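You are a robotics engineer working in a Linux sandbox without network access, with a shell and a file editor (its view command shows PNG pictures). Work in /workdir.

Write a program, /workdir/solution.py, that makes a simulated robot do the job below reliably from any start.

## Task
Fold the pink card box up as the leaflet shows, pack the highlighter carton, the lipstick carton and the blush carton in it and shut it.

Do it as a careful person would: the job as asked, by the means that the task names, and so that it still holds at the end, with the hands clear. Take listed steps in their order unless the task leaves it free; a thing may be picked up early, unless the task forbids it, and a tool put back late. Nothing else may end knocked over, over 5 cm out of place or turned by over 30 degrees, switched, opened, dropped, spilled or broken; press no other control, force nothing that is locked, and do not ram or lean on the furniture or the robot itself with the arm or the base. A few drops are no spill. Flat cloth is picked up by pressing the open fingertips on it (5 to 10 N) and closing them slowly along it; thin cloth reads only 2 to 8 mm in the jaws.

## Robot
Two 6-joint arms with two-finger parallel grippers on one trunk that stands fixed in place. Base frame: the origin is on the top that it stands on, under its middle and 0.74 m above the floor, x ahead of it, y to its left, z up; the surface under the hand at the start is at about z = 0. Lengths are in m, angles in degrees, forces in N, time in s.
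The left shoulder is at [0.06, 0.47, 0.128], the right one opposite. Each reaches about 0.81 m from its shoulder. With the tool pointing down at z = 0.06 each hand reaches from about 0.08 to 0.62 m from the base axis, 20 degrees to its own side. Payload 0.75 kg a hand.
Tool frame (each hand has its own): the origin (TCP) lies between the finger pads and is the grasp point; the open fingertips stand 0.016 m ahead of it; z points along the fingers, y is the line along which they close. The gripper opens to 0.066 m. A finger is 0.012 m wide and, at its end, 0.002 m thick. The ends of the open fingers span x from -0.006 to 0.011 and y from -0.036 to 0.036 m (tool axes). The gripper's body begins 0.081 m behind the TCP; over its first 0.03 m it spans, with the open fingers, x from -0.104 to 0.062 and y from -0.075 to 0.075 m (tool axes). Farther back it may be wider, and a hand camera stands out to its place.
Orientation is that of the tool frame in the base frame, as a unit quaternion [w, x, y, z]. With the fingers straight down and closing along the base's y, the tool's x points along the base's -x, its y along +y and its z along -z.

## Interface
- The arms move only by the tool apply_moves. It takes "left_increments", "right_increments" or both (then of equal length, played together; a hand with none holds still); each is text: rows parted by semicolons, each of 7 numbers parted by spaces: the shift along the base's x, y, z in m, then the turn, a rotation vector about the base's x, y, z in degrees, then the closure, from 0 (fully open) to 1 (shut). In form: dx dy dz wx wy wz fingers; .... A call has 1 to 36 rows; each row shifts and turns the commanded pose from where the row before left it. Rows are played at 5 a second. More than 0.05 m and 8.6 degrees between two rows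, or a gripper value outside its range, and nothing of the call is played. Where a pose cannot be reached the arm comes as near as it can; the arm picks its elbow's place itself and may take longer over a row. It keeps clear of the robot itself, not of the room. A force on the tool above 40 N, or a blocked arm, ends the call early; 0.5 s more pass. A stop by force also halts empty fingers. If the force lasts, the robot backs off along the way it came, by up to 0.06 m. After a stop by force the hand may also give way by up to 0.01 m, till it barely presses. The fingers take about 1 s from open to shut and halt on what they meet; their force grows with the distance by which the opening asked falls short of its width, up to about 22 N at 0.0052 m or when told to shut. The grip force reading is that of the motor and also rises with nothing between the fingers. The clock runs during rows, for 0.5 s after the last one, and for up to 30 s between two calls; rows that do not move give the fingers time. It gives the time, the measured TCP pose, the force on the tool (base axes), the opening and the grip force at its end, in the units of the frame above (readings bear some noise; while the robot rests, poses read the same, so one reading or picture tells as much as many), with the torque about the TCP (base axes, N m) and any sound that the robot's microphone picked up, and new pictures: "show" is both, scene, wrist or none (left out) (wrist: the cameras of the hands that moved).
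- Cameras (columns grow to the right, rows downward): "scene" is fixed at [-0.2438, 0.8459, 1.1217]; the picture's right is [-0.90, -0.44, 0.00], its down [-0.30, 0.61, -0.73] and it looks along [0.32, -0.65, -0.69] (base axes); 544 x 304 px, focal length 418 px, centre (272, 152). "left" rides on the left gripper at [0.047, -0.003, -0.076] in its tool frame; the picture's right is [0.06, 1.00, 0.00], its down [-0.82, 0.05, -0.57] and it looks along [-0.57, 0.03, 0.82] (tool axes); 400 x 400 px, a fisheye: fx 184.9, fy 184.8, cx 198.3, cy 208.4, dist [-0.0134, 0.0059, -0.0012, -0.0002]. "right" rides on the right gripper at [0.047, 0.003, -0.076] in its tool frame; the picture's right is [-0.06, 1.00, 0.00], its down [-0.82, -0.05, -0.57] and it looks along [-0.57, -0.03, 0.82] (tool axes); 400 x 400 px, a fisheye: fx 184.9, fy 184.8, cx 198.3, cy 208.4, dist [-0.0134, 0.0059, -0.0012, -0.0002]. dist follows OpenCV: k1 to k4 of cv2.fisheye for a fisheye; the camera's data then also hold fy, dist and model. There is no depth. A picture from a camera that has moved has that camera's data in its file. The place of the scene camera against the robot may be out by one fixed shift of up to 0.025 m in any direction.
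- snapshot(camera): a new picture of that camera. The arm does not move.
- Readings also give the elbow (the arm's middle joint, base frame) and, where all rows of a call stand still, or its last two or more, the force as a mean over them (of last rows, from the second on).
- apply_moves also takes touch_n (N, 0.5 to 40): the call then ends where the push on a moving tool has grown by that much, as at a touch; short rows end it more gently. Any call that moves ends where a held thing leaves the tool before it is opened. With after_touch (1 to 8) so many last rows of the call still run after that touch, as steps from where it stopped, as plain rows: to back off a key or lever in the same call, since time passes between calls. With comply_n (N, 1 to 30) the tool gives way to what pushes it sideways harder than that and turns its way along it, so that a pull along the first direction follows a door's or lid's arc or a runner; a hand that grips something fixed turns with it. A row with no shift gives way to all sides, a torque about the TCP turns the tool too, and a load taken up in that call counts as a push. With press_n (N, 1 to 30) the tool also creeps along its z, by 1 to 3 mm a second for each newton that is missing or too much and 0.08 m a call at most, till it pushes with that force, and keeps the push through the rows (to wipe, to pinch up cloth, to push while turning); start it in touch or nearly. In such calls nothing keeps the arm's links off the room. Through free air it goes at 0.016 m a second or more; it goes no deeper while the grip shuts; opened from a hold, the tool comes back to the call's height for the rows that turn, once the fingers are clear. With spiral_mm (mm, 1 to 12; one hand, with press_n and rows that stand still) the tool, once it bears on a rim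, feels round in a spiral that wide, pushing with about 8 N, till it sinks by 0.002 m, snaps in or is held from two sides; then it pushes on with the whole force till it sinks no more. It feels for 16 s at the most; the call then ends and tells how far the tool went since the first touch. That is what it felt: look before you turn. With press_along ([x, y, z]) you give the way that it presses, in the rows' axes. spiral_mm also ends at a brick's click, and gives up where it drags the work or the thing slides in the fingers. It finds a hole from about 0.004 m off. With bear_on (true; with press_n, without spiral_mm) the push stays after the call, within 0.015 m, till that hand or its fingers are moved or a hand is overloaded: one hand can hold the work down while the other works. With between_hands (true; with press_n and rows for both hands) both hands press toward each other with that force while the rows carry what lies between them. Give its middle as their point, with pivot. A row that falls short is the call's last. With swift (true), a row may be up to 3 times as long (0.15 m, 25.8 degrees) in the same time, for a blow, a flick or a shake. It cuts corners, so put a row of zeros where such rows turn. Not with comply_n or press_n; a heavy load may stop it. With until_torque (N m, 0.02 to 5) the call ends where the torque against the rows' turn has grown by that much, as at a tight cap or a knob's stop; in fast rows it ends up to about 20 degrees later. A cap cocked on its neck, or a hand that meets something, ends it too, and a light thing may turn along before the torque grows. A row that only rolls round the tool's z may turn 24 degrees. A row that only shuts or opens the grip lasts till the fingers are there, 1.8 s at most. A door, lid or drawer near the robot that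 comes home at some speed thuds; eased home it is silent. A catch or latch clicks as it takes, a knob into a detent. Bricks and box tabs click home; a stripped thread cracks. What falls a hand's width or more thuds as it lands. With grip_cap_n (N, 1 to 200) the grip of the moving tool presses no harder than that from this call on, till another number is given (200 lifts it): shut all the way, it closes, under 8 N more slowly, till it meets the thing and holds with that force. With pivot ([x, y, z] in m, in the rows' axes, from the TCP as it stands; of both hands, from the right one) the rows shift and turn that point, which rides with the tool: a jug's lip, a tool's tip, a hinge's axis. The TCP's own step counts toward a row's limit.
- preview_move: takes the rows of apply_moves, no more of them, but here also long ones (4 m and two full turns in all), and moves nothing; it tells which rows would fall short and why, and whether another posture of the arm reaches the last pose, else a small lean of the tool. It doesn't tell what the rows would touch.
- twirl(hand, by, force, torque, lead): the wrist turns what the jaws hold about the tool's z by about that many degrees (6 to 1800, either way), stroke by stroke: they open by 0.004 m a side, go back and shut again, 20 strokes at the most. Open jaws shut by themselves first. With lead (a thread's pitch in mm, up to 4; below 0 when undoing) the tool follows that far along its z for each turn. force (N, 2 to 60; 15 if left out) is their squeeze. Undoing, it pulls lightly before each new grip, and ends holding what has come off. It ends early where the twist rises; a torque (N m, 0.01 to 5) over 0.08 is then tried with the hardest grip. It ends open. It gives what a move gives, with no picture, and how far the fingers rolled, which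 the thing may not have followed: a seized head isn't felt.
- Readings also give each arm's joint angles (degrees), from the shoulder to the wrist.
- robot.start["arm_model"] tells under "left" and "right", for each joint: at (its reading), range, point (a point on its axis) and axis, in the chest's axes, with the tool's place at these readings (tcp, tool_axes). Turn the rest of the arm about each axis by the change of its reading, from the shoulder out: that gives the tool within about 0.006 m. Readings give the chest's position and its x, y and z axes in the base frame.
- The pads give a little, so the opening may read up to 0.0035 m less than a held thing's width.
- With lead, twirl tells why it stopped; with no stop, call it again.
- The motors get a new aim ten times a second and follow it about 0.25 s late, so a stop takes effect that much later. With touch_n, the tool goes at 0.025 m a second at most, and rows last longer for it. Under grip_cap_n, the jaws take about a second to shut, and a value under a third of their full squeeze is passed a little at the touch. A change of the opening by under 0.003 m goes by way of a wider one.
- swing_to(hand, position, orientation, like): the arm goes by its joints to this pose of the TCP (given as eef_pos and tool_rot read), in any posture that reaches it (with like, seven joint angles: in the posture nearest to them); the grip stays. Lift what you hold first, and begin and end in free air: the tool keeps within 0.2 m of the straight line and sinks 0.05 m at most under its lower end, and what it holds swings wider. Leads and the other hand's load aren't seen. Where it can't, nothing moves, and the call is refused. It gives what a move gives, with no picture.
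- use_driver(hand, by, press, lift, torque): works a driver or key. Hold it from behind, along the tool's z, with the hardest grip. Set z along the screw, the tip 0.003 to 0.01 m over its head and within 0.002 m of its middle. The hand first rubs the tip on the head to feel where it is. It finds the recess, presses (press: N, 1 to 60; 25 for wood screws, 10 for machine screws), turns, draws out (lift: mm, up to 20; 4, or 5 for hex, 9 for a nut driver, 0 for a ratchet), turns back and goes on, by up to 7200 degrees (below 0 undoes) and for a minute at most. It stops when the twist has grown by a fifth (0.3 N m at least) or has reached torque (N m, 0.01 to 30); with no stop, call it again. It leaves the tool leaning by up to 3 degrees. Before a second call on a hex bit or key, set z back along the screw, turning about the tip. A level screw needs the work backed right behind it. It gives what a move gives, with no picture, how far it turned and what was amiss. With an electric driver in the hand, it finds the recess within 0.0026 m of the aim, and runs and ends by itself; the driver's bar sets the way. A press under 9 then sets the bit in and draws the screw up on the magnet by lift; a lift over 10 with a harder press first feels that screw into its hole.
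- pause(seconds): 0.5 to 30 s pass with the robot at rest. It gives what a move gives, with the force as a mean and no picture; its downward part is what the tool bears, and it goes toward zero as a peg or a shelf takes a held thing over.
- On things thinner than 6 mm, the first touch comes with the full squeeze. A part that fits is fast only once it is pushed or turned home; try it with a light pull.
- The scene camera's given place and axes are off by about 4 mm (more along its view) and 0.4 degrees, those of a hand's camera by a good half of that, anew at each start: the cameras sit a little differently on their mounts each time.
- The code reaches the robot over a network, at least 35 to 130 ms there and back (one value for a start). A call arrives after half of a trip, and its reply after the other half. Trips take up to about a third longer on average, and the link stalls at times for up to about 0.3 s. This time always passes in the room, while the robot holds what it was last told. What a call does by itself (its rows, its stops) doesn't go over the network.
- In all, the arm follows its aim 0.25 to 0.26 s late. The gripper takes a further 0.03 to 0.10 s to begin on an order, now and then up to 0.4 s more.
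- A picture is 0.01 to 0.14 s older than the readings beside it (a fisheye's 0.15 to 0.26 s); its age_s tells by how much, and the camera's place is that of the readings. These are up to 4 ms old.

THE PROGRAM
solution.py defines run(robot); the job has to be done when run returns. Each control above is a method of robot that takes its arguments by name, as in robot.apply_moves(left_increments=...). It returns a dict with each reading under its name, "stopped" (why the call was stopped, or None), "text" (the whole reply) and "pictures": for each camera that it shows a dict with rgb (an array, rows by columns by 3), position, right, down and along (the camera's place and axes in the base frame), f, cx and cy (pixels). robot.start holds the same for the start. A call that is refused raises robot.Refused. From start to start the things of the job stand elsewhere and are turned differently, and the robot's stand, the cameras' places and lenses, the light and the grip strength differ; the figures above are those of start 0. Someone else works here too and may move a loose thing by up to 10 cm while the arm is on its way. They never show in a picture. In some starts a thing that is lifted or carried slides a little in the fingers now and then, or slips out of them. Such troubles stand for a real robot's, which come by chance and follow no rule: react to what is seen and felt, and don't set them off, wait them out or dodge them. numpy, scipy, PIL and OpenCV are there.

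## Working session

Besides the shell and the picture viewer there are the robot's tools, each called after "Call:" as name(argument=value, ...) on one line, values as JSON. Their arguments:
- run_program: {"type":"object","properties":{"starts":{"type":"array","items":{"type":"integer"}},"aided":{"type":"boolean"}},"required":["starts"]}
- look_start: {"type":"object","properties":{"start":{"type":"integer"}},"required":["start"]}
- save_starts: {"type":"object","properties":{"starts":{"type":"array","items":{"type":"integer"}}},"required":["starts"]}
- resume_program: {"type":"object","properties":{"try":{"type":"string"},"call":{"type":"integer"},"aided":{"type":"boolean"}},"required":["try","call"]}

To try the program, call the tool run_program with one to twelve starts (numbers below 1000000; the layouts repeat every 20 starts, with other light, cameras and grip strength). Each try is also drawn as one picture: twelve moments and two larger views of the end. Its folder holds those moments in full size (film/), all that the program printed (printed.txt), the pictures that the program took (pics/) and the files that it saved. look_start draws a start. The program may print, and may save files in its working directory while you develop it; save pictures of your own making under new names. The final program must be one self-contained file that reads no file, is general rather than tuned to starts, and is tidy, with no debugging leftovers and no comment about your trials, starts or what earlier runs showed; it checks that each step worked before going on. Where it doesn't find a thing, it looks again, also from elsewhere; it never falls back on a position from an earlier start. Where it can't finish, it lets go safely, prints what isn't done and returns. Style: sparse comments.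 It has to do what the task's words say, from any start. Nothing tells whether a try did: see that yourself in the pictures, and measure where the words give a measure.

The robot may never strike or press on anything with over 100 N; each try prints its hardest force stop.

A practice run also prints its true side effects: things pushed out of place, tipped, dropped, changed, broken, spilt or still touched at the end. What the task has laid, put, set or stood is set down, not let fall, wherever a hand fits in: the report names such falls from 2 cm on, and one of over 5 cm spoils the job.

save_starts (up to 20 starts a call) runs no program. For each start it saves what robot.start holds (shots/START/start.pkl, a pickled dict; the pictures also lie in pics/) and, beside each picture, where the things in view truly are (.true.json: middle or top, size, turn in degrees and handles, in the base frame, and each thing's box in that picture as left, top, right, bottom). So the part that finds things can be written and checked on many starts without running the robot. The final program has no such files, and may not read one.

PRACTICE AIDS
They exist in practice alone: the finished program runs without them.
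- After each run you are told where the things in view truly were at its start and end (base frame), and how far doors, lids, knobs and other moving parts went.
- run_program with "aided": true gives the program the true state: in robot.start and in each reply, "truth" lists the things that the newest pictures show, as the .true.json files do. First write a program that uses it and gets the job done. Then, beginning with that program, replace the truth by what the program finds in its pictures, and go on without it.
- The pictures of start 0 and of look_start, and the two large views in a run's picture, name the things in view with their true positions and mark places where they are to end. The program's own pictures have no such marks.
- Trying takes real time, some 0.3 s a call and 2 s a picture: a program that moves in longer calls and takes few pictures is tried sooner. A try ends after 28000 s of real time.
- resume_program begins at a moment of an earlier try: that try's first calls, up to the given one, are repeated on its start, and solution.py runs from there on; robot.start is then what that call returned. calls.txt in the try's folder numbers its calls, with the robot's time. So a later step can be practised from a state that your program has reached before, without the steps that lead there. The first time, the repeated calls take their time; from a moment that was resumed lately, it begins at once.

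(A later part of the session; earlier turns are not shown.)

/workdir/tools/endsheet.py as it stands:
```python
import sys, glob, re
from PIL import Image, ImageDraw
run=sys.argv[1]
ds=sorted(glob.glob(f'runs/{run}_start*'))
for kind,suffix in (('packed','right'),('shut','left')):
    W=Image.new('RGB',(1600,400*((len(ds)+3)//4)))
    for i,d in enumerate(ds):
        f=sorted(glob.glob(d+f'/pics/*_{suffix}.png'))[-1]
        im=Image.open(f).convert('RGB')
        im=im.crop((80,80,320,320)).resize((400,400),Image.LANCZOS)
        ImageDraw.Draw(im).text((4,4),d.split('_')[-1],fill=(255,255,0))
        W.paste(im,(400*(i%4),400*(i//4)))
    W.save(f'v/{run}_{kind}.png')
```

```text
truly, at the start (base frame, m): pink card box middle [0.145, -0.046, 0.001], turned -79.0 degrees; highlighter carton middle [0.169, -0.297, 0.017], turned -81.0 degrees; pink card box inside top [0.147, -0.046, 0.003], turned -79.0 degrees; lipstick carton middle [0.257, -0.292, 0.019], turned -92.0 degrees; blush carton middle [0.345, -0.288, 0.017], turned -95.0 degrees; narrow work board middle [0.257, -0.292, 0.004], turned -87.0 degrees; white wash cloth middle [0.305, -0.492, 0.019], its own corners [[0.378, -0.444, 0.003], [0.371, -0.555, 0.003], [0.236, -0.451, 0.003], [0.378, -0.417, 0.013]], 36% lying open; pink card box right back ear middle [0.258, -0.144, 0.001], turned to 0.0 degrees (shut 90.0, open 0.0); pink card box right side middle [0.168, -0.162, 0.001], turned to -0.0 degrees (shut 90.0, open 0.0); pink card box right lid wing middle [0.345, -0.116, 0.001], turned to 0.0 degrees (shut 90.0, open 0.0); pink card box right front ear middle [0.078, -0.179, 0.001], turned to -0.0 degrees (shut 90.0, open 0.0); pink card box back wall middle [0.236, -0.029, 0.001], turned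 to -0.0 degrees (shut 90.0, open 0.0); pink card box left lid wing middle [0.304, 0.094, 0.001], turned to 0.0 degrees (shut 90.0, open 0.0); pink card box lid middle [0.321, -0.012, 0.001], turned to -0.0 degrees (shut 90.0, open 0.0)
truly, at the end (base frame, m): pink card box inside top [0.243, 0.02, 0.003], turned -10.0 degrees; narrow work board middle [0.257, -0.292, 0.004], turned -87.0 degrees; pink card box back wall middle [0.255, 0.084, 0.028], turned to 87.6 degrees (shut 90.0, open 0.0); white wash cloth middle [0.305, -0.492, 0.019], its own corners [[0.378, -0.444, 0.003], [0.371, -0.555, 0.003], [0.236, -0.451, 0.003], [0.378, -0.417, 0.013]], 36% lying open; pink card box wall top middle [0.231, -0.043, 0.054], turned to 83.7 degrees (shut 90.0, open 0.0); pink card box lid middle [0.244, 0.025, 0.054], turned to 91.9 degrees (shut 90.0, open 0.0); pink card box front wall middle [0.231, -0.046, 0.028], turned to 89.5 degrees (shut 90.0, open 0.0); pink card box inner wall middle [0.232, -0.04, 0.029], turned to 95.4 degrees (shut 90.0, open 0.0); pink card box lid flap middle [0.233, -0.036, 0.033], turned to 87.8 degrees (shut 90.0, open 0.0); pink card box left lid wing middle [0.157, 0.037, 0.035], turned to 89.9 degrees (shut 90.0, open 0.0); pink card box left side middle [0.153, 0.035, 0.028], turned to 90.2 degrees (shut 90.0, open 0.0); pink card box right side middle [0.333, 0.002, 0.028], turned to 89.2 degrees (shut 90.0, open 0.0); box leaflet middle [0.586, -0.015, 0.133], turned -97.0 degrees
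truly, parts that move: pink card box right back ear turns from 90 (shut) to 0 (open) degrees: 0 at the start, -80.4 to 161.7 on the way, 89.5 at the end; pink card box right side turns from 90 (shut) to 0 (open) degrees: -0 at the start, -0 to 163.2 on the way, 89.2 at the end; pink card box right lid wing turns from 90 (shut) to 0 (open) degrees: 0 at the start, 0 to 172 on the way, 89.8 at the end; pink card box right front ear turns from 90 (shut) to 0 (open) degrees: -0 at the start, -79 to 164.6 on the way, 89.6 at the end; pink card box back wall turns from 90 (shut) to 0 (open) degrees: -0 at the start, -1.3 to 87.9 on the way, 87.6 at the end; pink card box left lid wing turns from 90 (shut) to 0 (open) degrees: 0 at the start, 0 to 172 on the way, 89.9 at the end; pink card box lid turns from 90 (shut) to 0 (open) degrees: -0 at the start, -7 to 91.9 on the way, 91.9 at the end; pink card box front wall turns from 90 (shut) to 0 (open) degrees: -0 at the start, -0.1 to 90.5 on the way, 89.5 at the end
The box is folded, packed and shut.

start 316: the program ran to its end; ended at 953 s after 378 calls; force stops 0; side effects: none; picture: runs/050_start316/film.png
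truly, at the start (base frame, m): pink card box middle [0.166, -0.055, 0.001], turned -100.0 degrees; highlighter carton middle [0.082, -0.3, 0.017], turned -82.0 degrees; pink card box inside top [0.167, -0.055, 0.003], turned -100.0 degrees; lipstick carton middle [0.17, -0.296, 0.019], turned -93.0 degrees; blush carton middle [0.258, -0.292, 0.017], turned -96.0 degrees; white wash cloth middle [0.305, -0.492, 0.019], its own corners [[0.378, -0.444, 0.003], [0.371, -0.555, 0.003], [0.236, -0.451, 0.003], [0.378, -0.417, 0.013]], 36% lying open; narrow work board middle [0.17, -0.296, 0.004], turned -88.0 degrees; pink card box right lid wing middle [0.326, -0.193, 0.001], turned to 0.0 degrees (shut 90.0, open 0.0); pink card box right back ear middle [0.234, -0.186, 0.001], turned to 0.0 degrees (shut 90.0, open 0.0); pink card box right side middle [0.144, -0.17, 0.001], turned to -0.0 degrees (shut 90.0, open 0.0); pink card box lid middle [0.342, -0.087, 0.001], turned to -0.0 degrees (shut 90.0, open 0.0); pink card box lid flap middle [0.424, -0.102, 0.001], turned to 0.0 degrees (shut 90.0, open 0.0); pink card box back wall middle [0.256, -0.071, 0.001], turned to -0.0 degrees (shut 90.0, open 0.0)
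truly, at the end (base frame, m): pink card box inside top [0.245, 0.022, 0.003], turned -9.0 degrees; narrow work board middle [0.17, -0.296, 0.004], turned -88.0 degrees; pink card box back wall middle [0.255, 0.087, 0.028], turned to 87.7 degrees (shut 90.0, open 0.0); pink card box wall top middle [0.234, -0.041, 0.054], turned to 83.5 degrees (shut 90.0, open 0.0); white wash cloth middle [0.305, -0.492, 0.019], its own corners [[0.378, -0.444, 0.003], [0.371, -0.555, 0.003], [0.236, -0.451, 0.003], [0.378, -0.417, 0.013]], 36% lying open; pink card box lid middle [0.246, 0.027, 0.052], turned to 93.8 degrees (shut 90.0, open 0.0); pink card box front wall middle [0.234, -0.044, 0.028], turned to 89.5 degrees (shut 90.0, open 0.0); pink card box inner wall middle [0.235, -0.038, 0.029], turned to 95.7 degrees (shut 90.0, open 0.0); pink card box lid flap middle [0.236, -0.034, 0.028], turned to 86.1 degrees (shut 90.0, open 0.0); pink card box left lid wing middle [0.159, 0.039, 0.032], turned to 88.6 degrees (shut 90.0, open 0.0); pink card box left side middle [0.154, 0.036, 0.028], turned to 89.9 degrees (shut 90.0, open 0.0); pink card box right side middle [0.335, 0.006, 0.028], turned to 89.6 degrees (shut 90.0, open 0.0); box leaflet middle [0.583, -0.066, 0.133], turned -84.0 degrees
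truly, parts that move: pink card box right lid wing turns from 90 (shut) to 0 (open) degrees: 0 at the start, 0 to 172 on the way, 89.4 at the end; pink card box right back ear turns from 90 (shut) to 0 (open) degrees: 0 at the start, -80.4 to 162.7 on the way, 89.5 at the end; pink card box right side turns from 90 (shut) to 0 (open) degrees: -0 at the start, -0 to 163.3 on the way, 89.6 at the end; pink card box lid turns from 90 (shut) to 0 (open) degrees: -0 at the start, -8.5 to 93.8 on the way, 93.8 at the end; pink card box lid flap turns from 90 (shut) to 0 (open) degrees: 0 at the start, 0 to 103 on the way, 86.1 at the end; pink card box back wall turns from 90 (shut) to 0 (open) degrees: -0 at the start, -1.2 to 87.7 on the way, 87.7 at the end; pink card box right front ear turns from 90 (shut) to 0 (open) degrees: -0 at the start, -79.3 to 163.6 on the way, 89.6 at the end; pink card box front wall turns from 90 (shut) to 0 (open) degrees: -0 at the start, -0 to 90.5 on the way, 89.5 at the end
The box is folded, packed and shut.

start 317: the program ran to its end; ended at 931 s after 363 calls; force stops 0; side effects: none; picture: runs/050_start317/film.png
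truly, at the start (base frame, m): pink card box middle [0.198, -0.055, 0.001], turned -82.0 degrees; highlighter carton middle [0.041, -0.322, 0.017], turned -76.0 degrees; pink card box inside top [0.199, -0.055, 0.003], turned -82.0 degrees; lipstick carton middle [0.129, -0.31, 0.019], turned -87.0 degrees; blush carton middle [0.216, -0.297, 0.017], turned -90.0 degrees; pink card box back wall middle [0.289, -0.042, 0.001], turned to -0.0 degrees (shut 90.0, open 0.0); pink card box left back ear middle [0.272, 0.074, 0.001], turned to 0.0 degrees (shut 90.0, open 0.0); pink card box lid middle [0.375, -0.03, 0.001], turned to -0.0 degrees (shut 90.0, open 0.0); pink card box left lid wing middle [0.363, 0.077, 0.001], turned to 0.0 degrees (shut 90.0, open 0.0); pink card box left side middle [0.181, 0.061, 0.001], turned to -0.0 degrees (shut 90.0, open 0.0); pink card box right back ear middle [0.305, -0.158, 0.001], turned to 0.0 degrees (shut 90.0, open 0.0); pink card box right lid wing middle [0.394, -0.135, 0.001], turned to 0.0 degrees (shut 90.0, open 0.0); pink card box lid flap middle [0.458, -0.018, 0.001], turned to 0.0 degrees (shut 90.0, open 0.0); pink card box right side middle [0.214, -0.171, 0.001], turned to -0.0 degrees (shut 90.0, open 0.0); pink card box front wall middle [0.107, -0.068, 0.001], turned to -0.0 degrees (shut 90.0, open 0.0); pink card box left front ear middle [0.09, 0.048, 0.001], turned to -0.0 degrees (shut 90.0, open 0.0)
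truly, at the end (base frame, m): pink card box inside top [0.24, 0.022, 0.003], turned -9.0 degrees; narrow work board middle [0.129, -0.309, 0.004], turned -82.0 degrees; pink card box back wall middle [0.25, 0.086, 0.028], turned to 87.7 degrees (shut 90.0, open 0.0); white wash cloth middle [0.305, -0.492, 0.019], its own corners [[0.378, -0.444, 0.003], [0.371, -0.555, 0.003], [0.236, -0.451, 0.003], [0.378, -0.417, 0.013]], 36% lying open; pink card box wall top middle [0.229, -0.042, 0.054], turned to 83.6 degrees (shut 90.0, open 0.0); pink card box lid middle [0.241, 0.027, 0.053], turned to 93.4 degrees (shut 90.0, open 0.0); pink card box front wall middle [0.229, -0.044, 0.028], turned to 89.5 degrees (shut 90.0, open 0.0); pink card box inner wall middle [0.23, -0.038, 0.029], turned to 95.6 degrees (shut 90.0, open 0.0); pink card box lid flap middle [0.23, -0.034, 0.029], turned to 86.4 degrees (shut 90.0, open 0.0); pink card box left lid wing middle [0.154, 0.038, 0.033], turned to 89.0 degrees (shut 90.0, open 0.0); pink card box left side middle [0.149, 0.035, 0.028], turned to 89.9 degrees (shut 90.0, open 0.0); pink card box right side middle [0.33, 0.006, 0.028], turned to 89.7 degrees (shut 90.0, open 0.0); box leaflet middle [0.586, 0.026, 0.133], turned -83.0 degrees
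truly, parts that move: pink card box back wall turns from 90 (shut) to 0 (open) degrees: -0 at the start, -1.2 to 87.7 on the way, 87.7 at the end; pink card box left back ear turns from 90 (shut) to 0 (open) degrees: 0 at the start, -80.4 to 161.2 on the way, 89.5 at the end; pink card box lid turns from 90 (shut) to 0 (open) degrees: -0 at the start, -0.8 to 93.4 on the way, 93.4 at the end; pink card box left lid wing turns from 90 (shut) to 0 (open) degrees: 0 at the start, 0 to 171.8 on the way, 89 at the end; pink card box left side turns from 90 (shut) to 0 (open) degrees: -0 at the start, -0 to 163.3 on the way, 89.9 at the end; pink card box right back ear turns from 90 (shut) to 0 (open) degrees: 0 at the start, -80.4 to 162.7 on the way, 89.5 at the end; pink card box right lid wing turns from 90 (shut) to 0 (open) degrees: 0 at the start, 0 to 171 on the way, 89.7 at the end; pink card box lid flap turns from 90 (shut) to 0 (open) degrees: 0 at the start, 0 to 104.5 on the way, 86.4 at the end
The box is folded, packed and shut.

start 318: the program ran to its end; ended at 967 s after 386 calls; force stops 0; side effects: none; picture: runs/050_start318/film.png
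truly, at the start (base frame, m): pink card box middle [0.186, 0.026, 0.001], turned -119.0 degrees; highlighter carton middle [0.076, -0.251, 0.017], turned -86.0 degrees; pink card box inside top [0.188, 0.025, 0.003], turned -119.0 degrees; lipstick carton middle [0.164, -0.253, 0.019], turned -97.0 degrees; blush carton middle [0.251, -0.256, 0.017], turned -100.0 degrees; pink card box back wall middle [0.267, -0.019, 0.001], turned to -0.0 degrees (shut 90.0, open 0.0); pink card box lid middle [0.343, -0.061, 0.001], turned to -0.0 degrees (shut 90.0, open 0.0); pink card box left back ear middle [0.323, 0.084, 0.001], turned to 0.0 degrees (shut 90.0, open 0.0); pink card box left lid wing middle [0.398, 0.031, 0.001], turned to 0.0 degrees (shut 90.0, open 0.0); pink card box right back ear middle [0.21, -0.121, 0.001], turned to 0.0 degrees (shut 90.0, open 0.0); pink card box left side middle [0.243, 0.129, 0.001], turned to -0.0 degrees (shut 90.0, open 0.0); pink card box right lid wing middle [0.295, -0.156, 0.001], turned to 0.0 degrees (shut 90.0, open 0.0); pink card box lid flap middle [0.416, -0.101, 0.001], turned to 0.0 degrees (shut 90.0, open 0.0); pink card box right side middle [0.129, -0.077, 0.001], turned to -0.0 degrees (shut 90.0, open 0.0); pink card box front wall middle [0.106, 0.07, 0.001], turned to -0.0 degrees (shut 90.0, open 0.0); pink card box left front ear middle [0.163, 0.173, 0.001], turned to -0.0 degrees (shut 90.0, open 0.0)
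truly, at the end (base frame, m): pink card box inside top [0.242, 0.026, 0.003], turned -9.0 degrees; narrow work board middle [0.164, -0.253, 0.004], turned -92.0 degrees; white wash cloth middle [0.305, -0.442, 0.019], its own corners [[0.378, -0.394, 0.003], [0.371, -0.505, 0.003], [0.236, -0.401, 0.003], [0.378, -0.367, 0.013]], 36% lying open; pink card box back wall middle [0.252, 0.09, 0.028], turned to 87.6 degrees (shut 90.0, open 0.0); pink card box wall top middle [0.231, -0.038, 0.054], turned to 83.5 degrees (shut 90.0, open 0.0); pink card box lid middle [0.242, 0.031, 0.054], turned to 92.3 degrees (shut 90.0, open 0.0); pink card box front wall middle [0.231, -0.041, 0.028], turned to 89.5 degrees (shut 90.0, open 0.0); pink card box inner wall middle [0.232, -0.035, 0.029], turned to 95.7 degrees (shut 90.0, open 0.0); pink card box lid flap middle [0.233, -0.031, 0.032], turned to 87.4 degrees (shut 90.0, open 0.0); pink card box left lid wing middle [0.155, 0.041, 0.034], turned to 89.1 degrees (shut 90.0, open 0.0); pink card box left side middle [0.151, 0.039, 0.028], turned to 89.8 degrees (shut 90.0, open 0.0); pink card box right side middle [0.332, 0.01, 0.028], turned to 89.8 degrees (shut 90.0, open 0.0); box leaflet middle [0.593, -0.031, 0.133], turned -85.0 degrees
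truly, parts that move: pink card box back wall turns from 90 (shut) to 0 (open) degrees: -0 at the start, -1.3 to 87.6 on the way, 87.6 at the end; pink card box lid turns from 90 (shut) to 0 (open) degrees: -0 at the start, -6.2 to 92.3 on the way, 92.3 at the end; pink card box left back ear turns from 90 (shut) to 0 (open) degrees: 0 at the start, -80.4 to 161.3 on the way, 89.5 at the end; pink card box left lid wing turns from 90 (shut) to 0 (open) degrees: 0 at the start, 0 to 172 on the way, 89.1 at the end; pink card box right back ear turns from 90 (shut) to 0 (open) degrees: 0 at the start, -80.4 to 160.5 on the way, 89.5 at the end; pink card box left side turns from 90 (shut) to 0 (open) degrees: -0 at the start, -0 to 163.6 on the way, 89.8 at the end; pink card box right lid wing turns from 90 (shut) to 0 (open) degrees: 0 at the start, 0 to 170.5 on the way, 88.9 at the end; pink card box lid flap turns from 90 (shut) to 0 (open) degrees: 0 at the start, 0 to 105 on the way, 87.4 at the end
The box is folded, packed and shut.

start 319: the program ran to its end; ended at 1060 s after 413 calls; force stops 0; side effects: none; picture: runs/050_start319/film.png
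truly, at the start (base frame, m): pink card box middle [0.161, -0.035, 0.001], turned -80.0 degrees; highlighter carton middle [0.086, -0.31, 0.017], turned -85.0 degrees; pink card box inside top [0.162, -0.035, 0.003], turned -80.0 degrees; lipstick carton middle [0.174, -0.312, 0.019], turned -96.0 degrees; blush carton middle [0.262, -0.314, 0.017], turned -99.0 degrees; white wash cloth middle [0.305, -0.492, 0.019], its own corners [[0.377, -0.445, 0.003], [0.37, -0.555, 0.003], [0.236, -0.451, 0.003], [0.378, -0.417, 0.013]], 36% lying open; narrow work board middle [0.174, -0.312, 0.004], turned -91.0 degrees; pink card box right back ear middle [0.272, -0.134, 0.001], turned to 0.0 degrees (shut 90.0, open 0.0); pink card box right side middle [0.182, -0.151, 0.001], turned to -0.0 degrees (shut 90.0, open 0.0); pink card box right lid wing middle [0.36, -0.107, 0.001], turned to 0.0 degrees (shut 90.0, open 0.0); pink card box right front ear middle [0.091, -0.167, 0.001], turned to -0.0 degrees (shut 90.0, open 0.0); box leaflet middle [0.585, -0.093, 0.133], turned -83.0 degrees; pink card box left lid wing middle [0.321, 0.103, 0.001], turned to 0.0 degrees (shut 90.0, open 0.0); lilac tray middle [0.44, -0.755, 0.018], turned -90.0 degrees; white tray middle [0.125, -0.712, 0.018], turned -90.0 degrees; pink card box back wall middle [0.251, -0.018, 0.001], turned to -0.0 degrees (shut 90.0, open 0.0)
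truly, at the end (base frame, m): pink card box inside top [0.241, 0.024, 0.003], turned -10.0 degrees; narrow work board middle [0.174, -0.312, 0.004], turned -91.0 degrees; pink card box back wall middle [0.252, 0.089, 0.028], turned to 87.7 degrees (shut 90.0, open 0.0); pink card box wall top middle [0.23, -0.039, 0.054], turned to 83.7 degrees (shut 90.0, open 0.0); white wash cloth middle [0.305, -0.492, 0.019], its own corners [[0.377, -0.445, 0.003], [0.37, -0.555, 0.003], [0.236, -0.451, 0.003], [0.378, -0.417, 0.013]], 36% lying open; pink card box lid middle [0.242, 0.029, 0.054], turned to 92.5 degrees (shut 90.0, open 0.0); pink card box front wall middle [0.23, -0.042, 0.028], turned to 89.5 degrees (shut 90.0, open 0.0); pink card box inner wall middle [0.231, -0.036, 0.029], turned to 95.5 degrees (shut 90.0, open 0.0); pink card box lid flap middle [0.231, -0.032, 0.031], turned to 87.3 degrees (shut 90.0, open 0.0); pink card box left lid wing middle [0.155, 0.041, 0.034], turned to 89.6 degrees (shut 90.0, open 0.0); pink card box left side middle [0.151, 0.038, 0.028], turned to 89.9 degrees (shut 90.0, open 0.0); pink card box right side middle [0.331, 0.007, 0.028], turned to 89.6 degrees (shut 90.0, open 0.0); box leaflet middle [0.585, -0.093, 0.133], turned -83.0 degrees
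truly, parts that move: pink card box right back ear turns from 90 (shut) to 0 (open) degrees: 0 at the start, -80.4 to 161.5 on the way, 89.5 at the end; pink card box right side turns from 90 (shut) to 0 (open) degrees: -0 at the start, -0 to 163.6 on the way, 89.6 at the end; pink card box right lid wing turns from 90 (shut) to 0 (open) degrees: 0 at the start, 0 to 172 on the way, 90.5 at the end; pink card box right front ear turns from 90 (shut) to 0 (open) degrees: -0 at the start, -79.9 to 162.2 on the way, 89.6 at the end; pink card box left lid wing turns from 90 (shut) to 0 (open) degrees: 0 at the start, 0 to 172 on the way, 89.6 at the end; pink card box back wall turns from 90 (shut) to 0 (open) degrees: -0 at the start, -1.3 to 87.7 on the way, 87.7 at the end; pink card box lid turns from 90 (shut) to 0 (open) degrees: -0 at the start, -4.9 to 92.5 on the way, 92.5 at the end; pink card box front wall turns from 90 (shut) to 0 (open) degrees: -0 at the start, -0.1 to 90.5 on the way, 89.5 at the end
The box is folded, packed and shut.

start 7432: the program ran to its end; ended at 1007 s after 391 calls; force stops 1, the hardest at 51 N; side effects: none; picture: runs/050_start7432/film.png
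truly, at the start (base frame, m): pink card box middle [0.168, -0.041, 0.001], turned -66.0 degrees; highlighter carton middle [0.028, -0.312, 0.017], turned -84.0 degrees; pink card box inside top [0.17, -0.04, 0.003], turned -66.0 degrees; lipstick carton middle [0.116, -0.311, 0.019], turned -95.0 degrees; blush carton middle [0.204, -0.311, 0.017], turned -98.0 degrees; white wash cloth middle [0.305, -0.492, 0.019], its own corners [[0.378, -0.444, 0.003], [0.371, -0.555, 0.003], [0.236, -0.451, 0.003], [0.378, -0.417, 0.013]], 36% lying open; narrow work board middle [0.116, -0.311, 0.004], turned -90.0 degrees; pink card box right front ear middle [0.131, -0.185, 0.001], turned to -0.0 degrees (shut 90.0, open 0.0); pink card box right side middle [0.215, -0.149, 0.001], turned to -0.0 degrees (shut 90.0, open 0.0); pink card box right back ear middle [0.299, -0.112, 0.001], turned to 0.0 degrees (shut 90.0, open 0.0); white tray middle [0.125, -0.712, 0.018], turned -90.0 degrees; pink card box right lid wing middle [0.379, -0.066, 0.001], turned to 0.0 degrees (shut 90.0, open 0.0); pink card box left lid wing middle [0.293, 0.13, 0.001], turned to 0.0 degrees (shut 90.0, open 0.0)
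truly, at the end (base frame, m): pink card box inside top [0.243, 0.023, 0.003], turned -10.0 degrees; narrow work board middle [0.116, -0.311, 0.004], turned -90.0 degrees; pink card box back wall middle [0.254, 0.087, 0.028], turned to 87.7 degrees (shut 90.0, open 0.0); white wash cloth middle [0.305, -0.492, 0.019], its own corners [[0.378, -0.444, 0.003], [0.371, -0.555, 0.003], [0.236, -0.451, 0.003], [0.378, -0.417, 0.013]], 36% lying open; pink card box wall top middle [0.231, -0.04, 0.054], turned to 83.9 degrees (shut 90.0, open 0.0); pink card box lid middle [0.244, 0.028, 0.053], turned to 93.2 degrees (shut 90.0, open 0.0); pink card box front wall middle [0.231, -0.043, 0.028], turned to 89.5 degrees (shut 90.0, open 0.0); pink card box inner wall middle [0.232, -0.037, 0.029], turned to 95.3 degrees (shut 90.0, open 0.0); pink card box lid flap middle [0.233, -0.033, 0.03], turned to 86.6 degrees (shut 90.0, open 0.0); pink card box left lid wing middle [0.157, 0.041, 0.033], turned to 88.8 degrees (shut 90.0, open 0.0); pink card box left side middle [0.153, 0.038, 0.028], turned to 90.1 degrees (shut 90.0, open 0.0); pink card box right side middle [0.332, 0.006, 0.028], turned to 89.8 degrees (shut 90.0, open 0.0); box leaflet middle [0.605, -0.036, 0.133], turned -92.0 degrees
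truly, parts that move: pink card box right front ear turns from 90 (shut) to 0 (open) degrees: -0 at the start, -79.2 to 161.4 on the way, 89.6 at the end; pink card box right side turns from 90 (shut) to 0 (open) degrees: -0 at the start, -0 to 163.2 on the way, 89.8 at the end; pink card box right back ear turns from 90 (shut) to 0 (open) degrees: 0 at the start, -80.4 to 161.5 on the way, 89.5 at the end; pink card box right lid wing turns from 90 (shut) to 0 (open) degrees: 0 at the start, 0 to 172 on the way, 88.9 at the end; pink card box left lid wing turns from 90 (shut) to 0 (open) degrees: 0 at the start, 0 to 171.7 on the way, 88.8 at the end; pink card box front wall turns from 90 (shut) to 0 (open) degrees: -0 at the start, -0.1 to 90.5 on the way, 89.5 at the end; pink card box back wall turns from 90 (shut) to 0 (open) degrees: -0 at the start, -1.3 to 87.7 on the way, 87.7 at the end; pink card box wall top turns from 90 (shut) to 0 (open) degrees: -0 at the start, -0 to 100.2 on the way, 83.9 at the end
While packing the lipstick carton: the lipstick carton seems to have been moved
While packing the lipstick carton: stopped in row 5 (right hand): the force on the tool passed its limit at 51 N (the readings are from after the stop); the commanded pose is now the measured one
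The box is folded, packed and shut.

start 15517: the program ran to its end; ended at 938 s after 377 calls; force stops 0; side effects: none; picture: runs/050_start15517/film.png
truly, at the start (base frame, m): pink card box middle [0.198, -0.055, 0.001], turned -82.0 degrees; highlighter carton middle [0.041, -0.322, 0.017], turned -76.0 degrees; pink card box inside top [0.199, -0.055, 0.003], turned -82.0 degrees; lipstick carton middle [0.129, -0.31, 0.019], turned -87.0 degrees; blush carton middle [0.216, -0.297, 0.017], turned -90.0 degrees; white wash cloth middle [0.305, -0.492, 0.019], its own corners [[0.378, -0.444, 0.003], [0.371, -0.555, 0.003], [0.236, -0.451, 0.003], [0.378, -0.417, 0.013]], 36% lying open; narrow work board middle [0.129, -0.31, 0.004], turned -82.0 degrees; pink card box right side middle [0.214, -0.171, 0.001], turned to -0.0 degrees (shut 90.0, open 0.0); pink card box right back ear middle [0.305, -0.158, 0.001], turned to 0.0 degrees (shut 90.0, open 0.0); pink card box right front ear middle [0.123, -0.184, 0.001], turned to -0.0 degrees (shut 90.0, open 0.0); pink card box right lid wing middle [0.394, -0.135, 0.001], turned to 0.0 degrees (shut 90.0, open 0.0); white tray middle [0.125, -0.712, 0.018], turned -90.0 degrees; pink card box back wall middle [0.289, -0.042, 0.001], turned to -0.0 degrees (shut 90.0, open 0.0); pink card box front wall middle [0.107, -0.068, 0.001], turned to -0.0 degrees (shut 90.0, open 0.0); pink card box wall top middle [0.078, -0.072, 0.001], turned to -0.0 degrees (shut 90.0, open 0.0); pink card box inner wall middle [0.049, -0.076, 0.001], turned to -0.0 degrees (shut 90.0, open 0.0)
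truly, at the end (base frame, m): pink card box inside top [0.24, 0.022, 0.003], turned -9.0 degrees; narrow work board middle [0.129, -0.309, 0.004], turned -82.0 degrees; pink card box back wall middle [0.251, 0.086, 0.028], turned to 87.7 degrees (shut 90.0, open 0.0); pink card box wall top middle [0.23, -0.042, 0.054], turned to 83.9 degrees (shut 90.0, open 0.0); white wash cloth middle [0.305, -0.492, 0.019], its own corners [[0.378, -0.444, 0.003], [0.371, -0.555, 0.003], [0.236, -0.451, 0.003], [0.378, -0.417, 0.013]], 36% lying open; pink card box lid middle [0.241, 0.027, 0.052], turned to 93.6 degrees (shut 90.0, open 0.0); pink card box front wall middle [0.229, -0.044, 0.028], turned to 89.5 degrees (shut 90.0, open 0.0); pink card box inner wall middle [0.23, -0.038, 0.029], turned to 95.3 degrees (shut 90.0, open 0.0); pink card box lid flap middle [0.231, -0.034, 0.029], turned to 86.2 degrees (shut 90.0, open 0.0); pink card box left lid wing middle [0.155, 0.039, 0.033], turned to 89.5 degrees (shut 90.0, open 0.0); pink card box left side middle [0.15, 0.036, 0.028], turned to 89.8 degrees (shut 90.0, open 0.0); pink card box right side middle [0.33, 0.005, 0.028], turned to 89.5 degrees (shut 90.0, open 0.0); box leaflet middle [0.586, 0.026, 0.133], turned -83.0 degrees
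truly, parts that move: pink card box right side turns from 90 (shut) to 0 (open) degrees: -0 at the start, -0 to 163.5 on the way, 89.5 at the end; pink card box right back ear turns from 90 (shut) to 0 (open) degrees: 0 at the start, -80.4 to 162.8 on the way, 89.5 at the end; pink card box right front ear turns from 90 (shut) to 0 (open) degrees: -0 at the start, -79.9 to 162.7 on the way, 89.6 at the end; pink card box right lid wing turns from 90 (shut) to 0 (open) degrees: 0 at the start, 0 to 172 on the way, 90.1 at the end; pink card box back wall turns from 90 (shut) to 0 (open) degrees: -0 at the start, -1.3 to 87.7 on the way, 87.7 at the end; pink card box front wall turns from 90 (shut) to 0 (open) degrees: -0 at the start, -0.1 to 90.5 on the way, 89.5 at the end; pink card box wall top turns from 90 (shut) to 0 (open) degrees: -0 at the start, -0 to 98.3 on the way, 83.9 at the end; pink card box inner wall turns from 90 (shut) to 0 (open) degrees: -0 at the start, -0 to 108.9 on the way, 95.3 at the end
The box is folded, packed and shut.

start 60838: the program ran to its end; ended at 994 s after 389 calls; force stops 0; side effects: none; picture: runs/050_start60838/film.png
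truly, at the start (base frame, m): pink card box middle [0.186, 0.026, 0.001], turned -119.0 degrees; highlighter carton middle [0.076, -0.251, 0.017], turned -86.0 degrees; pink card box inside top [0.188, 0.025, 0.003], turned -119.0 degrees; lipstick carton middle [0.164, -0.253, 0.019], turned -97.0 degrees; blush carton middle [0.251, -0.256, 0.017], turned -100.0 degrees; pink card box back wall middle [0.267, -0.019, 0.001], turned to -0.0 degrees (shut 90.0, open 0.0); pink card box lid middle [0.343, -0.061, 0.001], turned to -0.0 degrees (shut 90.0, open 0.0); pink card box left back ear middle [0.323, 0.084, 0.001], turned to 0.0 degrees (shut 90.0, open 0.0); pink card box left lid wing middle [0.398, 0.031, 0.001], turned to 0.0 degrees (shut 90.0, open 0.0); pink card box left side middle [0.243, 0.129, 0.001], turned to -0.0 degrees (shut 90.0, open 0.0); pink card box right back ear middle [0.21, -0.121, 0.001], turned to 0.0 degrees (shut 90.0, open 0.0); pink card box right lid wing middle [0.295, -0.156, 0.001], turned to 0.0 degrees (shut 90.0, open 0.0); pink card box lid flap middle [0.416, -0.101, 0.001], turned to 0.0 degrees (shut 90.0, open 0.0); pink card box right side middle [0.129, -0.077, 0.001], turned to -0.0 degrees (shut 90.0, open 0.0); pink card box front wall middle [0.106, 0.07, 0.001], turned to -0.0 degrees (shut 90.0, open 0.0); white wash cloth middle [0.305, -0.442, 0.019], its own corners [[0.378, -0.394, 0.003], [0.371, -0.505, 0.003], [0.236, -0.401, 0.003], [0.378, -0.367, 0.013]], 36% lying open
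truly, at the end (base frame, m): pink card box inside top [0.241, 0.029, 0.003], turned -9.0 degrees; narrow work board middle [0.164, -0.253, 0.004], turned -92.0 degrees; white wash cloth middle [0.305, -0.442, 0.019], its own corners [[0.378, -0.394, 0.003], [0.371, -0.505, 0.003], [0.236, -0.401, 0.003], [0.378, -0.367, 0.013]], 36% lying open; pink card box back wall middle [0.251, 0.093, 0.028], turned to 87.7 degrees (shut 90.0, open 0.0); pink card box wall top middle [0.231, -0.035, 0.054], turned to 83.8 degrees (shut 90.0, open 0.0); pink card box lid middle [0.242, 0.033, 0.053], turned to 92.9 degrees (shut 90.0, open 0.0); pink card box front wall middle [0.231, -0.038, 0.028], turned to 89.5 degrees (shut 90.0, open 0.0); pink card box inner wall middle [0.232, -0.032, 0.029], turned to 95.4 degrees (shut 90.0, open 0.0); pink card box lid flap middle [0.232, -0.028, 0.03], turned to 86.9 degrees (shut 90.0, open 0.0); pink card box left lid wing middle [0.155, 0.044, 0.033], turned to 89.7 degrees (shut 90.0, open 0.0); pink card box left side middle [0.151, 0.041, 0.028], turned to 89.7 degrees (shut 90.0, open 0.0); pink card box right side middle [0.331, 0.013, 0.028], turned to 89.6 degrees (shut 90.0, open 0.0); box leaflet middle [0.593, -0.031, 0.133], turned -85.0 degrees
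truly, parts that move: pink card box back wall turns from 90 (shut) to 0 (open) degrees: -0 at the start, -1.3 to 87.7 on the way, 87.7 at the end; pink card box lid turns from 90 (shut) to 0 (open) degrees: -0 at the start, -2.4 to 92.9 on the way, 92.9 at the end; pink card box left back ear turns from 90 (shut) to 0 (open) degrees: 0 at the start, -80.4 to 161.5 on the way, 89.5 at the end; pink card box left lid wing turns from 90 (shut) to 0 (open) degrees: 0 at the start, 0 to 172 on the way, 89.7 at the end; pink card box left side turns from 90 (shut) to 0 (open) degrees: -0 at the start, -0 to 163.3 on the way, 89.7 at the end; pink card box right back ear turns from 90 (shut) to 0 (open) degrees: 0 at the start, -80.4 to 161.5 on the way, 89.5 at the end; pink card box right lid wing turns from 90 (shut) to 0 (open) degrees: 0 at the start, 0 to 172 on the way, 90.6 at the end; pink card box lid flap turns from 90 (shut) to 0 (open) degrees: 0 at the start, 0 to 105.8 on the way, 86.9 at the end
The box is folded, packed and shut.

start 90119: the program ran to its end; ended at 942 s after 378 calls; force stops 0; side effects: none; picture: runs/050_start90119/film.png
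truly, at the start (base frame, m): pink card box middle [0.161, -0.035, 0.001], turned -80.0 degrees; highlighter carton middle [0.086, -0.31, 0.017], turned -85.0 degrees; pink card box inside top [0.162, -0.035, 0.003], turned -80.0 degrees; lipstick carton middle [0.174, -0.312, 0.019], turned -96.0 degrees; blush carton middle [0.262, -0.314, 0.017], turned -99.0 degrees; white wash cloth middle [0.305, -0.492, 0.019], its own corners [[0.378, -0.444, 0.003], [0.371, -0.555, 0.003], [0.236, -0.451, 0.003], [0.378, -0.417, 0.013]], 36% lying open; narrow work board middle [0.174, -0.312, 0.004], turned -91.0 degrees; pink card box left lid wing middle [0.321, 0.103, 0.001], turned to 0.0 degrees (shut 90.0, open 0.0); pink card box right back ear middle [0.272, -0.134, 0.001], turned to 0.0 degrees (shut 90.0, open 0.0); lilac tray middle [0.44, -0.755, 0.018], turned -90.0 degrees
truly, at the end (base frame, m): pink card box inside top [0.239, 0.028, 0.003], turned -10.0 degrees; narrow work board middle [0.174, -0.312, 0.004], turned -91.0 degrees; pink card box back wall middle [0.25, 0.092, 0.028], turned to 88.2 degrees (shut 90.0, open 0.0); pink card box wall top middle [0.227, -0.035, 0.054], turned to 83.5 degrees (shut 90.0, open 0.0); white wash cloth middle [0.305, -0.492, 0.019], its own corners [[0.378, -0.444, 0.003], [0.371, -0.555, 0.003], [0.236, -0.451, 0.003], [0.378, -0.417, 0.013]], 36% lying open; pink card box lid middle [0.24, 0.033, 0.052], turned to 93.6 degrees (shut 90.0, open 0.0); pink card box front wall middle [0.227, -0.038, 0.028], turned to 89.5 degrees (shut 90.0, open 0.0); pink card box inner wall middle [0.228, -0.032, 0.029], turned to 95.6 degrees (shut 90.0, open 0.0); pink card box left lid wing middle [0.153, 0.046, 0.032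], turned to 90.0 degrees (shut 90.0, open 0.0); pink card box left side middle [0.149, 0.043, 0.028], turned to 90.0 degrees (shut 90.0, open 0.0); pink card box right side middle [0.329, 0.011, 0.028], turned to 89.4 degrees (shut 90.0, open 0.0); box leaflet middle [0.585, -0.093, 0.133], turned -83.0 degrees
truly, parts that move: pink card box left lid wing turns from 90 (shut) to 0 (open) degrees: 0 at the start, 0 to 172 on the way, 90 at the end; pink card box right back ear turns from 90 (shut) to 0 (open) degrees: 0 at the start, -80.4 to 160.9 on the way, 89.5 at the end; pink card box right side turns from 90 (shut) to 0 (open) degrees: -0 at the start, -0 to 163.6 on the way, 89.4 at the end; pink card box right lid wing turns from 90 (shut) to 0 (open) degrees: 0 at the start, 0 to 171.9 on the way, 89.5 at the end; pink card box right front ear turns from 90 (shut) to 0 (open) degrees: -0 at the start, -79.9 to 162.7 on the way, 89.6 at the end; pink card box back wall turns from 90 (shut) to 0 (open) degrees: -0 at the start, -1.2 to 88.6 on the way, 88.2 at the end; pink card box lid turns from 90 (shut) to 0 (open) degrees: -0 at the start, -6.3 to 93.6 on the way, 93.6 at the end; pink card box front wall turns from 90 (shut) to 0 (open) degrees: -0 at the start, -0.1 to 90.5 on the way, 89.5 at the end
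The box is folded, packed and shut.
```

```bash
cd /workdir && ./py tools/endsheet.py 050; sed -n '315,372p' runs/050_start7432/calls.txt | cut -c1-220; ls runs/050_start7432/pics/*.png | tail -22
```

```text
315 846.5 s apply_moves
316 847.9 s apply_moves
317 848.7 s apply_moves
318 849.5 s apply_moves
319 851.5 s apply_moves
320 857.4 s apply_moves
321 860.2 s apply_moves
322 864.9 s apply_moves
323 868.0 s apply_moves
324 868.5 s preview_move
325 870.5 s apply_moves
326 871.6 s apply_moves
327 873.0 s apply_moves
328 873.9 s apply_moves
329 874.7 s apply_moves
330 875.6 s apply_moves
331 878.9 s apply_moves
332 880.5 s apply_moves
333 884.9 s apply_moves
334 885.9 s apply_moves
335 886.9 s apply_moves
336 887.9 s apply_moves
337 889.0 s apply_moves
338 889.8 s apply_moves
339 890.6 s apply_moves
340 891.4 s apply_moves
341 894.0 s apply_moves
342 898.0 s apply_moves
343 900.8 s apply_moves
344 905.4 s apply_moves
345 907.7 s apply_moves
346 908.1 s preview_move
347 910.1 s apply_moves
348 911.2 s apply_moves
349 912.6 s apply_moves
350 913.5 s apply_moves
351 916.4 s apply_moves
352 918.0 s apply_moves
353 921.8 s apply_moves
354 922.9 s apply_moves
355 923.9 s apply_moves
356 924.9 s apply_moves
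357 926.0 s apply_moves
358 926.8 s apply_moves
359 927.6 s apply_moves
360 928.4 s apply_moves
361 930.8 s apply_moves
362 938.6 s apply_moves
363 940.4 s apply_moves
364 943.3 s apply_moves
365 949.0 s apply_moves
366 951.2 s apply_moves
367 957.9 s apply_moves
368 959.7 s apply_moves
369 963.1 s apply_moves
370 965.5 s apply_moves
371 967.9 s apply_moves
372 969.5 s apply_moves
runs/050_start7432/pics/334_right.png
runs/050_start7432/pics/335_right.png
runs/050_start7432/pics/336_right.png
runs/050_start7432/pics/339_right.png
runs/050_start7432/pics/348_left.png
runs/050_start7432/pics/350_right.png
runs/050_start7432/pics/351_right.png
runs/050_start7432/pics/352_right.png
runs/050_start7432/pics/354_right.png
runs/050_start7432/pics/370_right.png
runs/050_start7432/pics/372_right.png
runs/050_start7432/pics/373_right.png
runs/050_start7432/pics/375_right.png
runs/050_start7432/pics/383_right.png
runs/050_start7432/pics/393_right.png
runs/050_start7432/pics/395_right.png
runs/050_start7432/pics/396_right.png
runs/050_start7432/pics/398_right.png
runs/050_start7432/pics/404_right.png
runs/050_start7432/pics/415_right.png
runs/050_start7432/pics/417_right.png
runs/050_start7432/pics/443_left.png
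```

```bash
cd /workdir && cat src/rig.py
```

```text
# ---------------------------------------------------------------- moving and looking

ORIGIN = np.zeros(3)
LENS = vec(43, 0, -91.5)
CURL = vec(0, 3, 8, 0, 7, 0)
# Sideways offset from the blank, lean bearing, tilt and camera bearing, for the left hand.
SURVEY = (
    (50, 110, 25, -30), (50, 90, 35, 0), (50, 180, 15, 60), (50, 45, 35, 120),
    (50, 135, 35, 180), (0, 180, 25, 210), (50, 90, 35, 265), (-50, 45, 35, 240),
)


class Rig:
    """Both arms. Ways are given in the box's frame unless another is named."""

    def __init__(self, robot):
        self.robot, self.reply, self.heard = robot, robot.start, ""
        self.arms = {hand: Arm(hand, robot.start) for hand in HANDS}
        self.box, self.angles, self.expected = ORIGIN, {}, {}
        self.doubt = self.steady = False
        self.headroom = 110

    def call(self, control, **options):
        try:
            self.reply = getattr(self.robot, control)(**options)
            self.heard += str(self.reply.get("heard", ""))
            stopped = self.reply["stopped"] or "a hand fell short" * ("out of reach" in self.reply["text"])
        except self.robot.Refused as refusal:
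            stopped = f"refused: {refusal}"
        for arm in self.arms.values():
            (arm.sync if stopped else arm.read)(self.reply)
        if stopped:
            raise (Slip if "held thing" in stopped else Trouble)(stopped)

    def play(self, ways, step=30, rest=0, learn=0, frame=None, **options):
        frame = self.box if frame is None else frame
        plans = {hand: self.arms[hand].plan([way.seen_from(frame) for way in ways[hand]], step) for hand in ways}
        done, count = 0, max(map(len, plans.values())) + rest
        while done < count:
            span = range(done, min(count, done + 36))
            rows = {
                hand + "_increments": ";".join(self.arms[hand].row(*plan[min(i, len(plan) - 1)]) for i in span)
                for hand, plan in plans.items()
            }
            try:
                self.call("apply_moves", **rows, **(options if span.stop == count else {}))
                done = span.stop
            except Slip:
                # Card that only brushes both fingers also counts as held.
                row, hand = re.search(r"row (\d+) \((left|right)", self.reply["text"]).groups()
                if self.arms[hand].holds:
                    raise
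                done = min(done + int(row), span.stop - 1)
                plans = {hand: plans.get(hand, [arm.last]) for hand, arm in self.arms.items()}
        for hand in ways:
            self.arms[hand].learn(learn)

    def go(self, hand, *ways, **options):
        self.play({hand: ways}, **options)

    def local(self, point):
        return rz(-self.box[2]) @ (point - vec(*self.box[:2], 0))

    def home(self, hand):
        return Way(vec(260, 280 * SIGN[hand], max(170, self.headroom)), aim(90 * SIGN[hand], 5, 180))

    def swing_home(self, hand):
        """Puts the arm in its working posture; unlike rows, this leaves no doubt about the commanded pose."""
        arm = self.arms[hand]
        row = partial(arm.row, gap=arm.gap, push=np.zeros(3), point=TIP)
        if arm.q[2] < 25:
            # A straight elbow may buckle either way; curling the whole arm bends it the right way.
            self.call("apply_moves", **{hand + "_increments": ";".join(map(row, np.linspace(arm.q, arm.q + CURL, 5)))})
        row(arm.joints(*self.home(hand)[:2], TIP))
        p, R = arm.command
        pose = {"position": (p / 1000).tolist(), "orientation": np.roll(Rotation.from_matrix(R).as_quat(), 1).tolist()}
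        self.call("swing_to", hand=hand, like=np.insert(arm.goal, 2, 0).tolist(), **pose)
        arm.adrift = False

    def can_go(self, hand, way):
        arm = self.arms[hand]
        (p0, R0), (p, R) = arm.command, fk(hand, arm.joints(way.at, way.R, TIP))
        preview = self.robot.preview_move(**{hand + "_increments": as_row(p - p0, R @ R0.T, STROKE)})
        return "fall short" not in preview["text"]

    def rise(self, hand):
        arm = self.arms[hand]
        p, R = arm.tip(q=arm.goal), arm.pose(arm.goal)[1]
        ways = [Way(p), Way(p + 8 * Z, step=4), Way(vec(*p[:2], max(110, p[2] + 8)), step=20)] if p[2] < 110 else []
        if max(p[2], 110) < self.headroom - 20:
            ways.append(Way(vec(*p[:2], self.headroom), aim(bearing(shoulder(hand) - p), 30, arm.stance(p, R)[2])))
        return ways

    def park(self, *hands):
        hands = hands or HANDS
        self.play({hand: [*self.rise(hand), self.home(hand)] for hand in hands}, frame=ORIGIN, learn=0.3)
        for hand in hands:
            if self.arms[hand].adrift:
                self.swing_home(hand)

    def let_go(self):
        """Opens and withdraws the hands, last the one that holds the box down."""
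        for arm in sorted(self.arms.values(), key=lambda arm: (arm.holds, -arm.gap)):
            for _ in range(3):
                with suppress(Trouble):
                    self.go(arm.hand, Way(), Way(gap=min(STROKE, arm.opening + 24)), rest=2, grip_cap_n=200)
                    self.park(arm.hand)
                    break

    def shoot(self, hand, spot, distance, toward, tilt, camera):
        """A picture of a spot in the base frame; the hand leans toward its shoulder as far as reach demands."""
        arm = self.arms[hand]
        home = bearing(shoulder(hand) - spot)
        for extra in range(0, 41, 8):
            R = rot(extra * heading(home + 90)) @ aim(toward, tilt, camera)
            at = spot - R @ (LENS + distance * Z)
            if arm.reaches(at, R):
                break
        self.go(hand, *self.rise(hand), Way(at, R, STROKE), rest=5, frame=ORIGIN, show="wrist")
        return Shot(arm, self.reply)

    def survey(self):
        """Finds the flat blank and calibrates both arms on it."""
        for arm in sorted(self.arms.values(), key=lambda arm: abs(arm.tip()[1])):
            arm.errors[:] = 0
            self.swing_home(arm.hand)
        sightings, around = [], None
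        for hand, s in SIGN.items():
            for spot in ((230, -30), (230, 80), (300, -120)) if around is None else ():
                pose, share = find_blank(self.shoot(hand, vec(*spot, 0), 290, 90 * s, 15, 90 * s))
                if share > 0.7:
                    around = pose[:3]
                    break
            for aside, toward, tilt, camera in SURVEY if around is not None else ():
                spot = vec(265, to_base(55 * X, around)[1] + aside * s, 0)
                with suppress(OutOfReach):
                    shot = self.shoot(hand, spot, 245, toward * s, tilt, camera * s)
                    pose, share = find_blank(shot, around)
                    if share < 0.8:
                        pose, share = find_blank(shot)
                    if share > 0.8:
                        sightings.append((shot, pose))
            self.park(hand)
        if min(sum(shot.arm is arm for shot, _ in sightings) for arm in self.arms.values()) < 5:
            return False
        self.box, misses = calibrate(self.arms, sightings)
        return max(misses) < 0.8

    def look(self, hand, x=50, lean=None):
        """Measures the box's pose and hinges, from other places and with the other hand if need be."""
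        near, far = (to_base(x * X, self.box), max(270, self.headroom + 120), lean), (vec(250, 30, 0), 340, None)
        for hand, (spot, distance, lean) in ((hand, near), (hand, far), (OTHER[hand], far)):
            s, yaw = SIGN[hand], self.box[2]
            toward, tilt = (90 * s, 10) if lean is None else (yaw + lean, 25)
            shot = self.shoot(hand, spot, distance, toward, tilt, wrap(yaw + 90, 180, 135 * s))
            pose, angles, share = find_box(shot, self.box, self.angles, self.expected)
            self.park(hand)
            if share > 0.72:
                self.doubt, self.steady = False, self.doubt and norm(pose - self.box) < 4
                self.box, self.angles, self.expected = pose, angles, {}
                return shot
        raise Trouble("the box is not to be seen as it should be")

    def approach(self, ways):
        """Brings hands over the box and, unless it is already held, makes sure that it is still there."""
        if self.steady or any(arm.holds or norm(arm.push) for hand, arm in self.arms.items() if hand not in ways):
            return self.play(ways, learn=0.3)
        self.play(ways, rest=2, learn=0.3, show="wrist")
        if max(outline_share(Shot(self.arms[hand], self.reply), self.box, self.angles) for hand in ways) < 0.45:
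            raise Trouble("the box seems to have been moved")

    def hold(self, force, **spots):
        """Presses shut fingers on the card."""
        spots = {hand: (vec(*at, 3), R) for hand, (at, R) in spots.items()}
        self.approach({h: [Way(at + 100 * Z, R, 0), Way(at + 70 * Z)] for h, (at, R) in spots.items()})
        press = Way(push=-0.7 * force * Z)
        self.play({h: [Way(at + 12 * Z, step=20), Way(at, step=5), press] for h, (at, _) in spots.items()})
        for _ in range(4):
            lack = {hand: max(0, force + 3 - self.arms[hand].force[2]) for hand in spots}
            if max(lack.values()) < 3:
                break
            self.play({hand: [Way(push=self.arms[hand].push - 0.6 * lack[hand] * Z)] for hand in spots})

    def grip(self, hand, at, R, gap, above=50):
        """Takes an upright panel between the fingers."""
        self.approach({hand: [Way(at - above * R[:, 2], R, gap)]})
        self.go(hand, Way(at, step=14), Way(), Way(gap=0), rest=1)
        if not 0.6 < self.arms[hand].opening < 5:
            raise Trouble(f"the {hand} hand has no hold of the card")
        self.arms[hand].holds = True

    def feel_down(self, hand, at, lowest, frame=None):
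        """Lowers the hand in small steps till it meets something; gives the fingertips' height."""
        arm = self.arms[hand]
        self.go(hand, Way(at + 8 * Z, step=15), Way(at, step=4), frame=frame)
        free = arm.force[2]
        for depth in np.arange(2.5, 30, 2.5):
            if arm.force[2] > min(free, 5) + 4 or arm.tip()[2] < lowest:
                break
            self.go(hand, Way(at - depth * Z), frame=frame)
        return arm.tip()[2]
```

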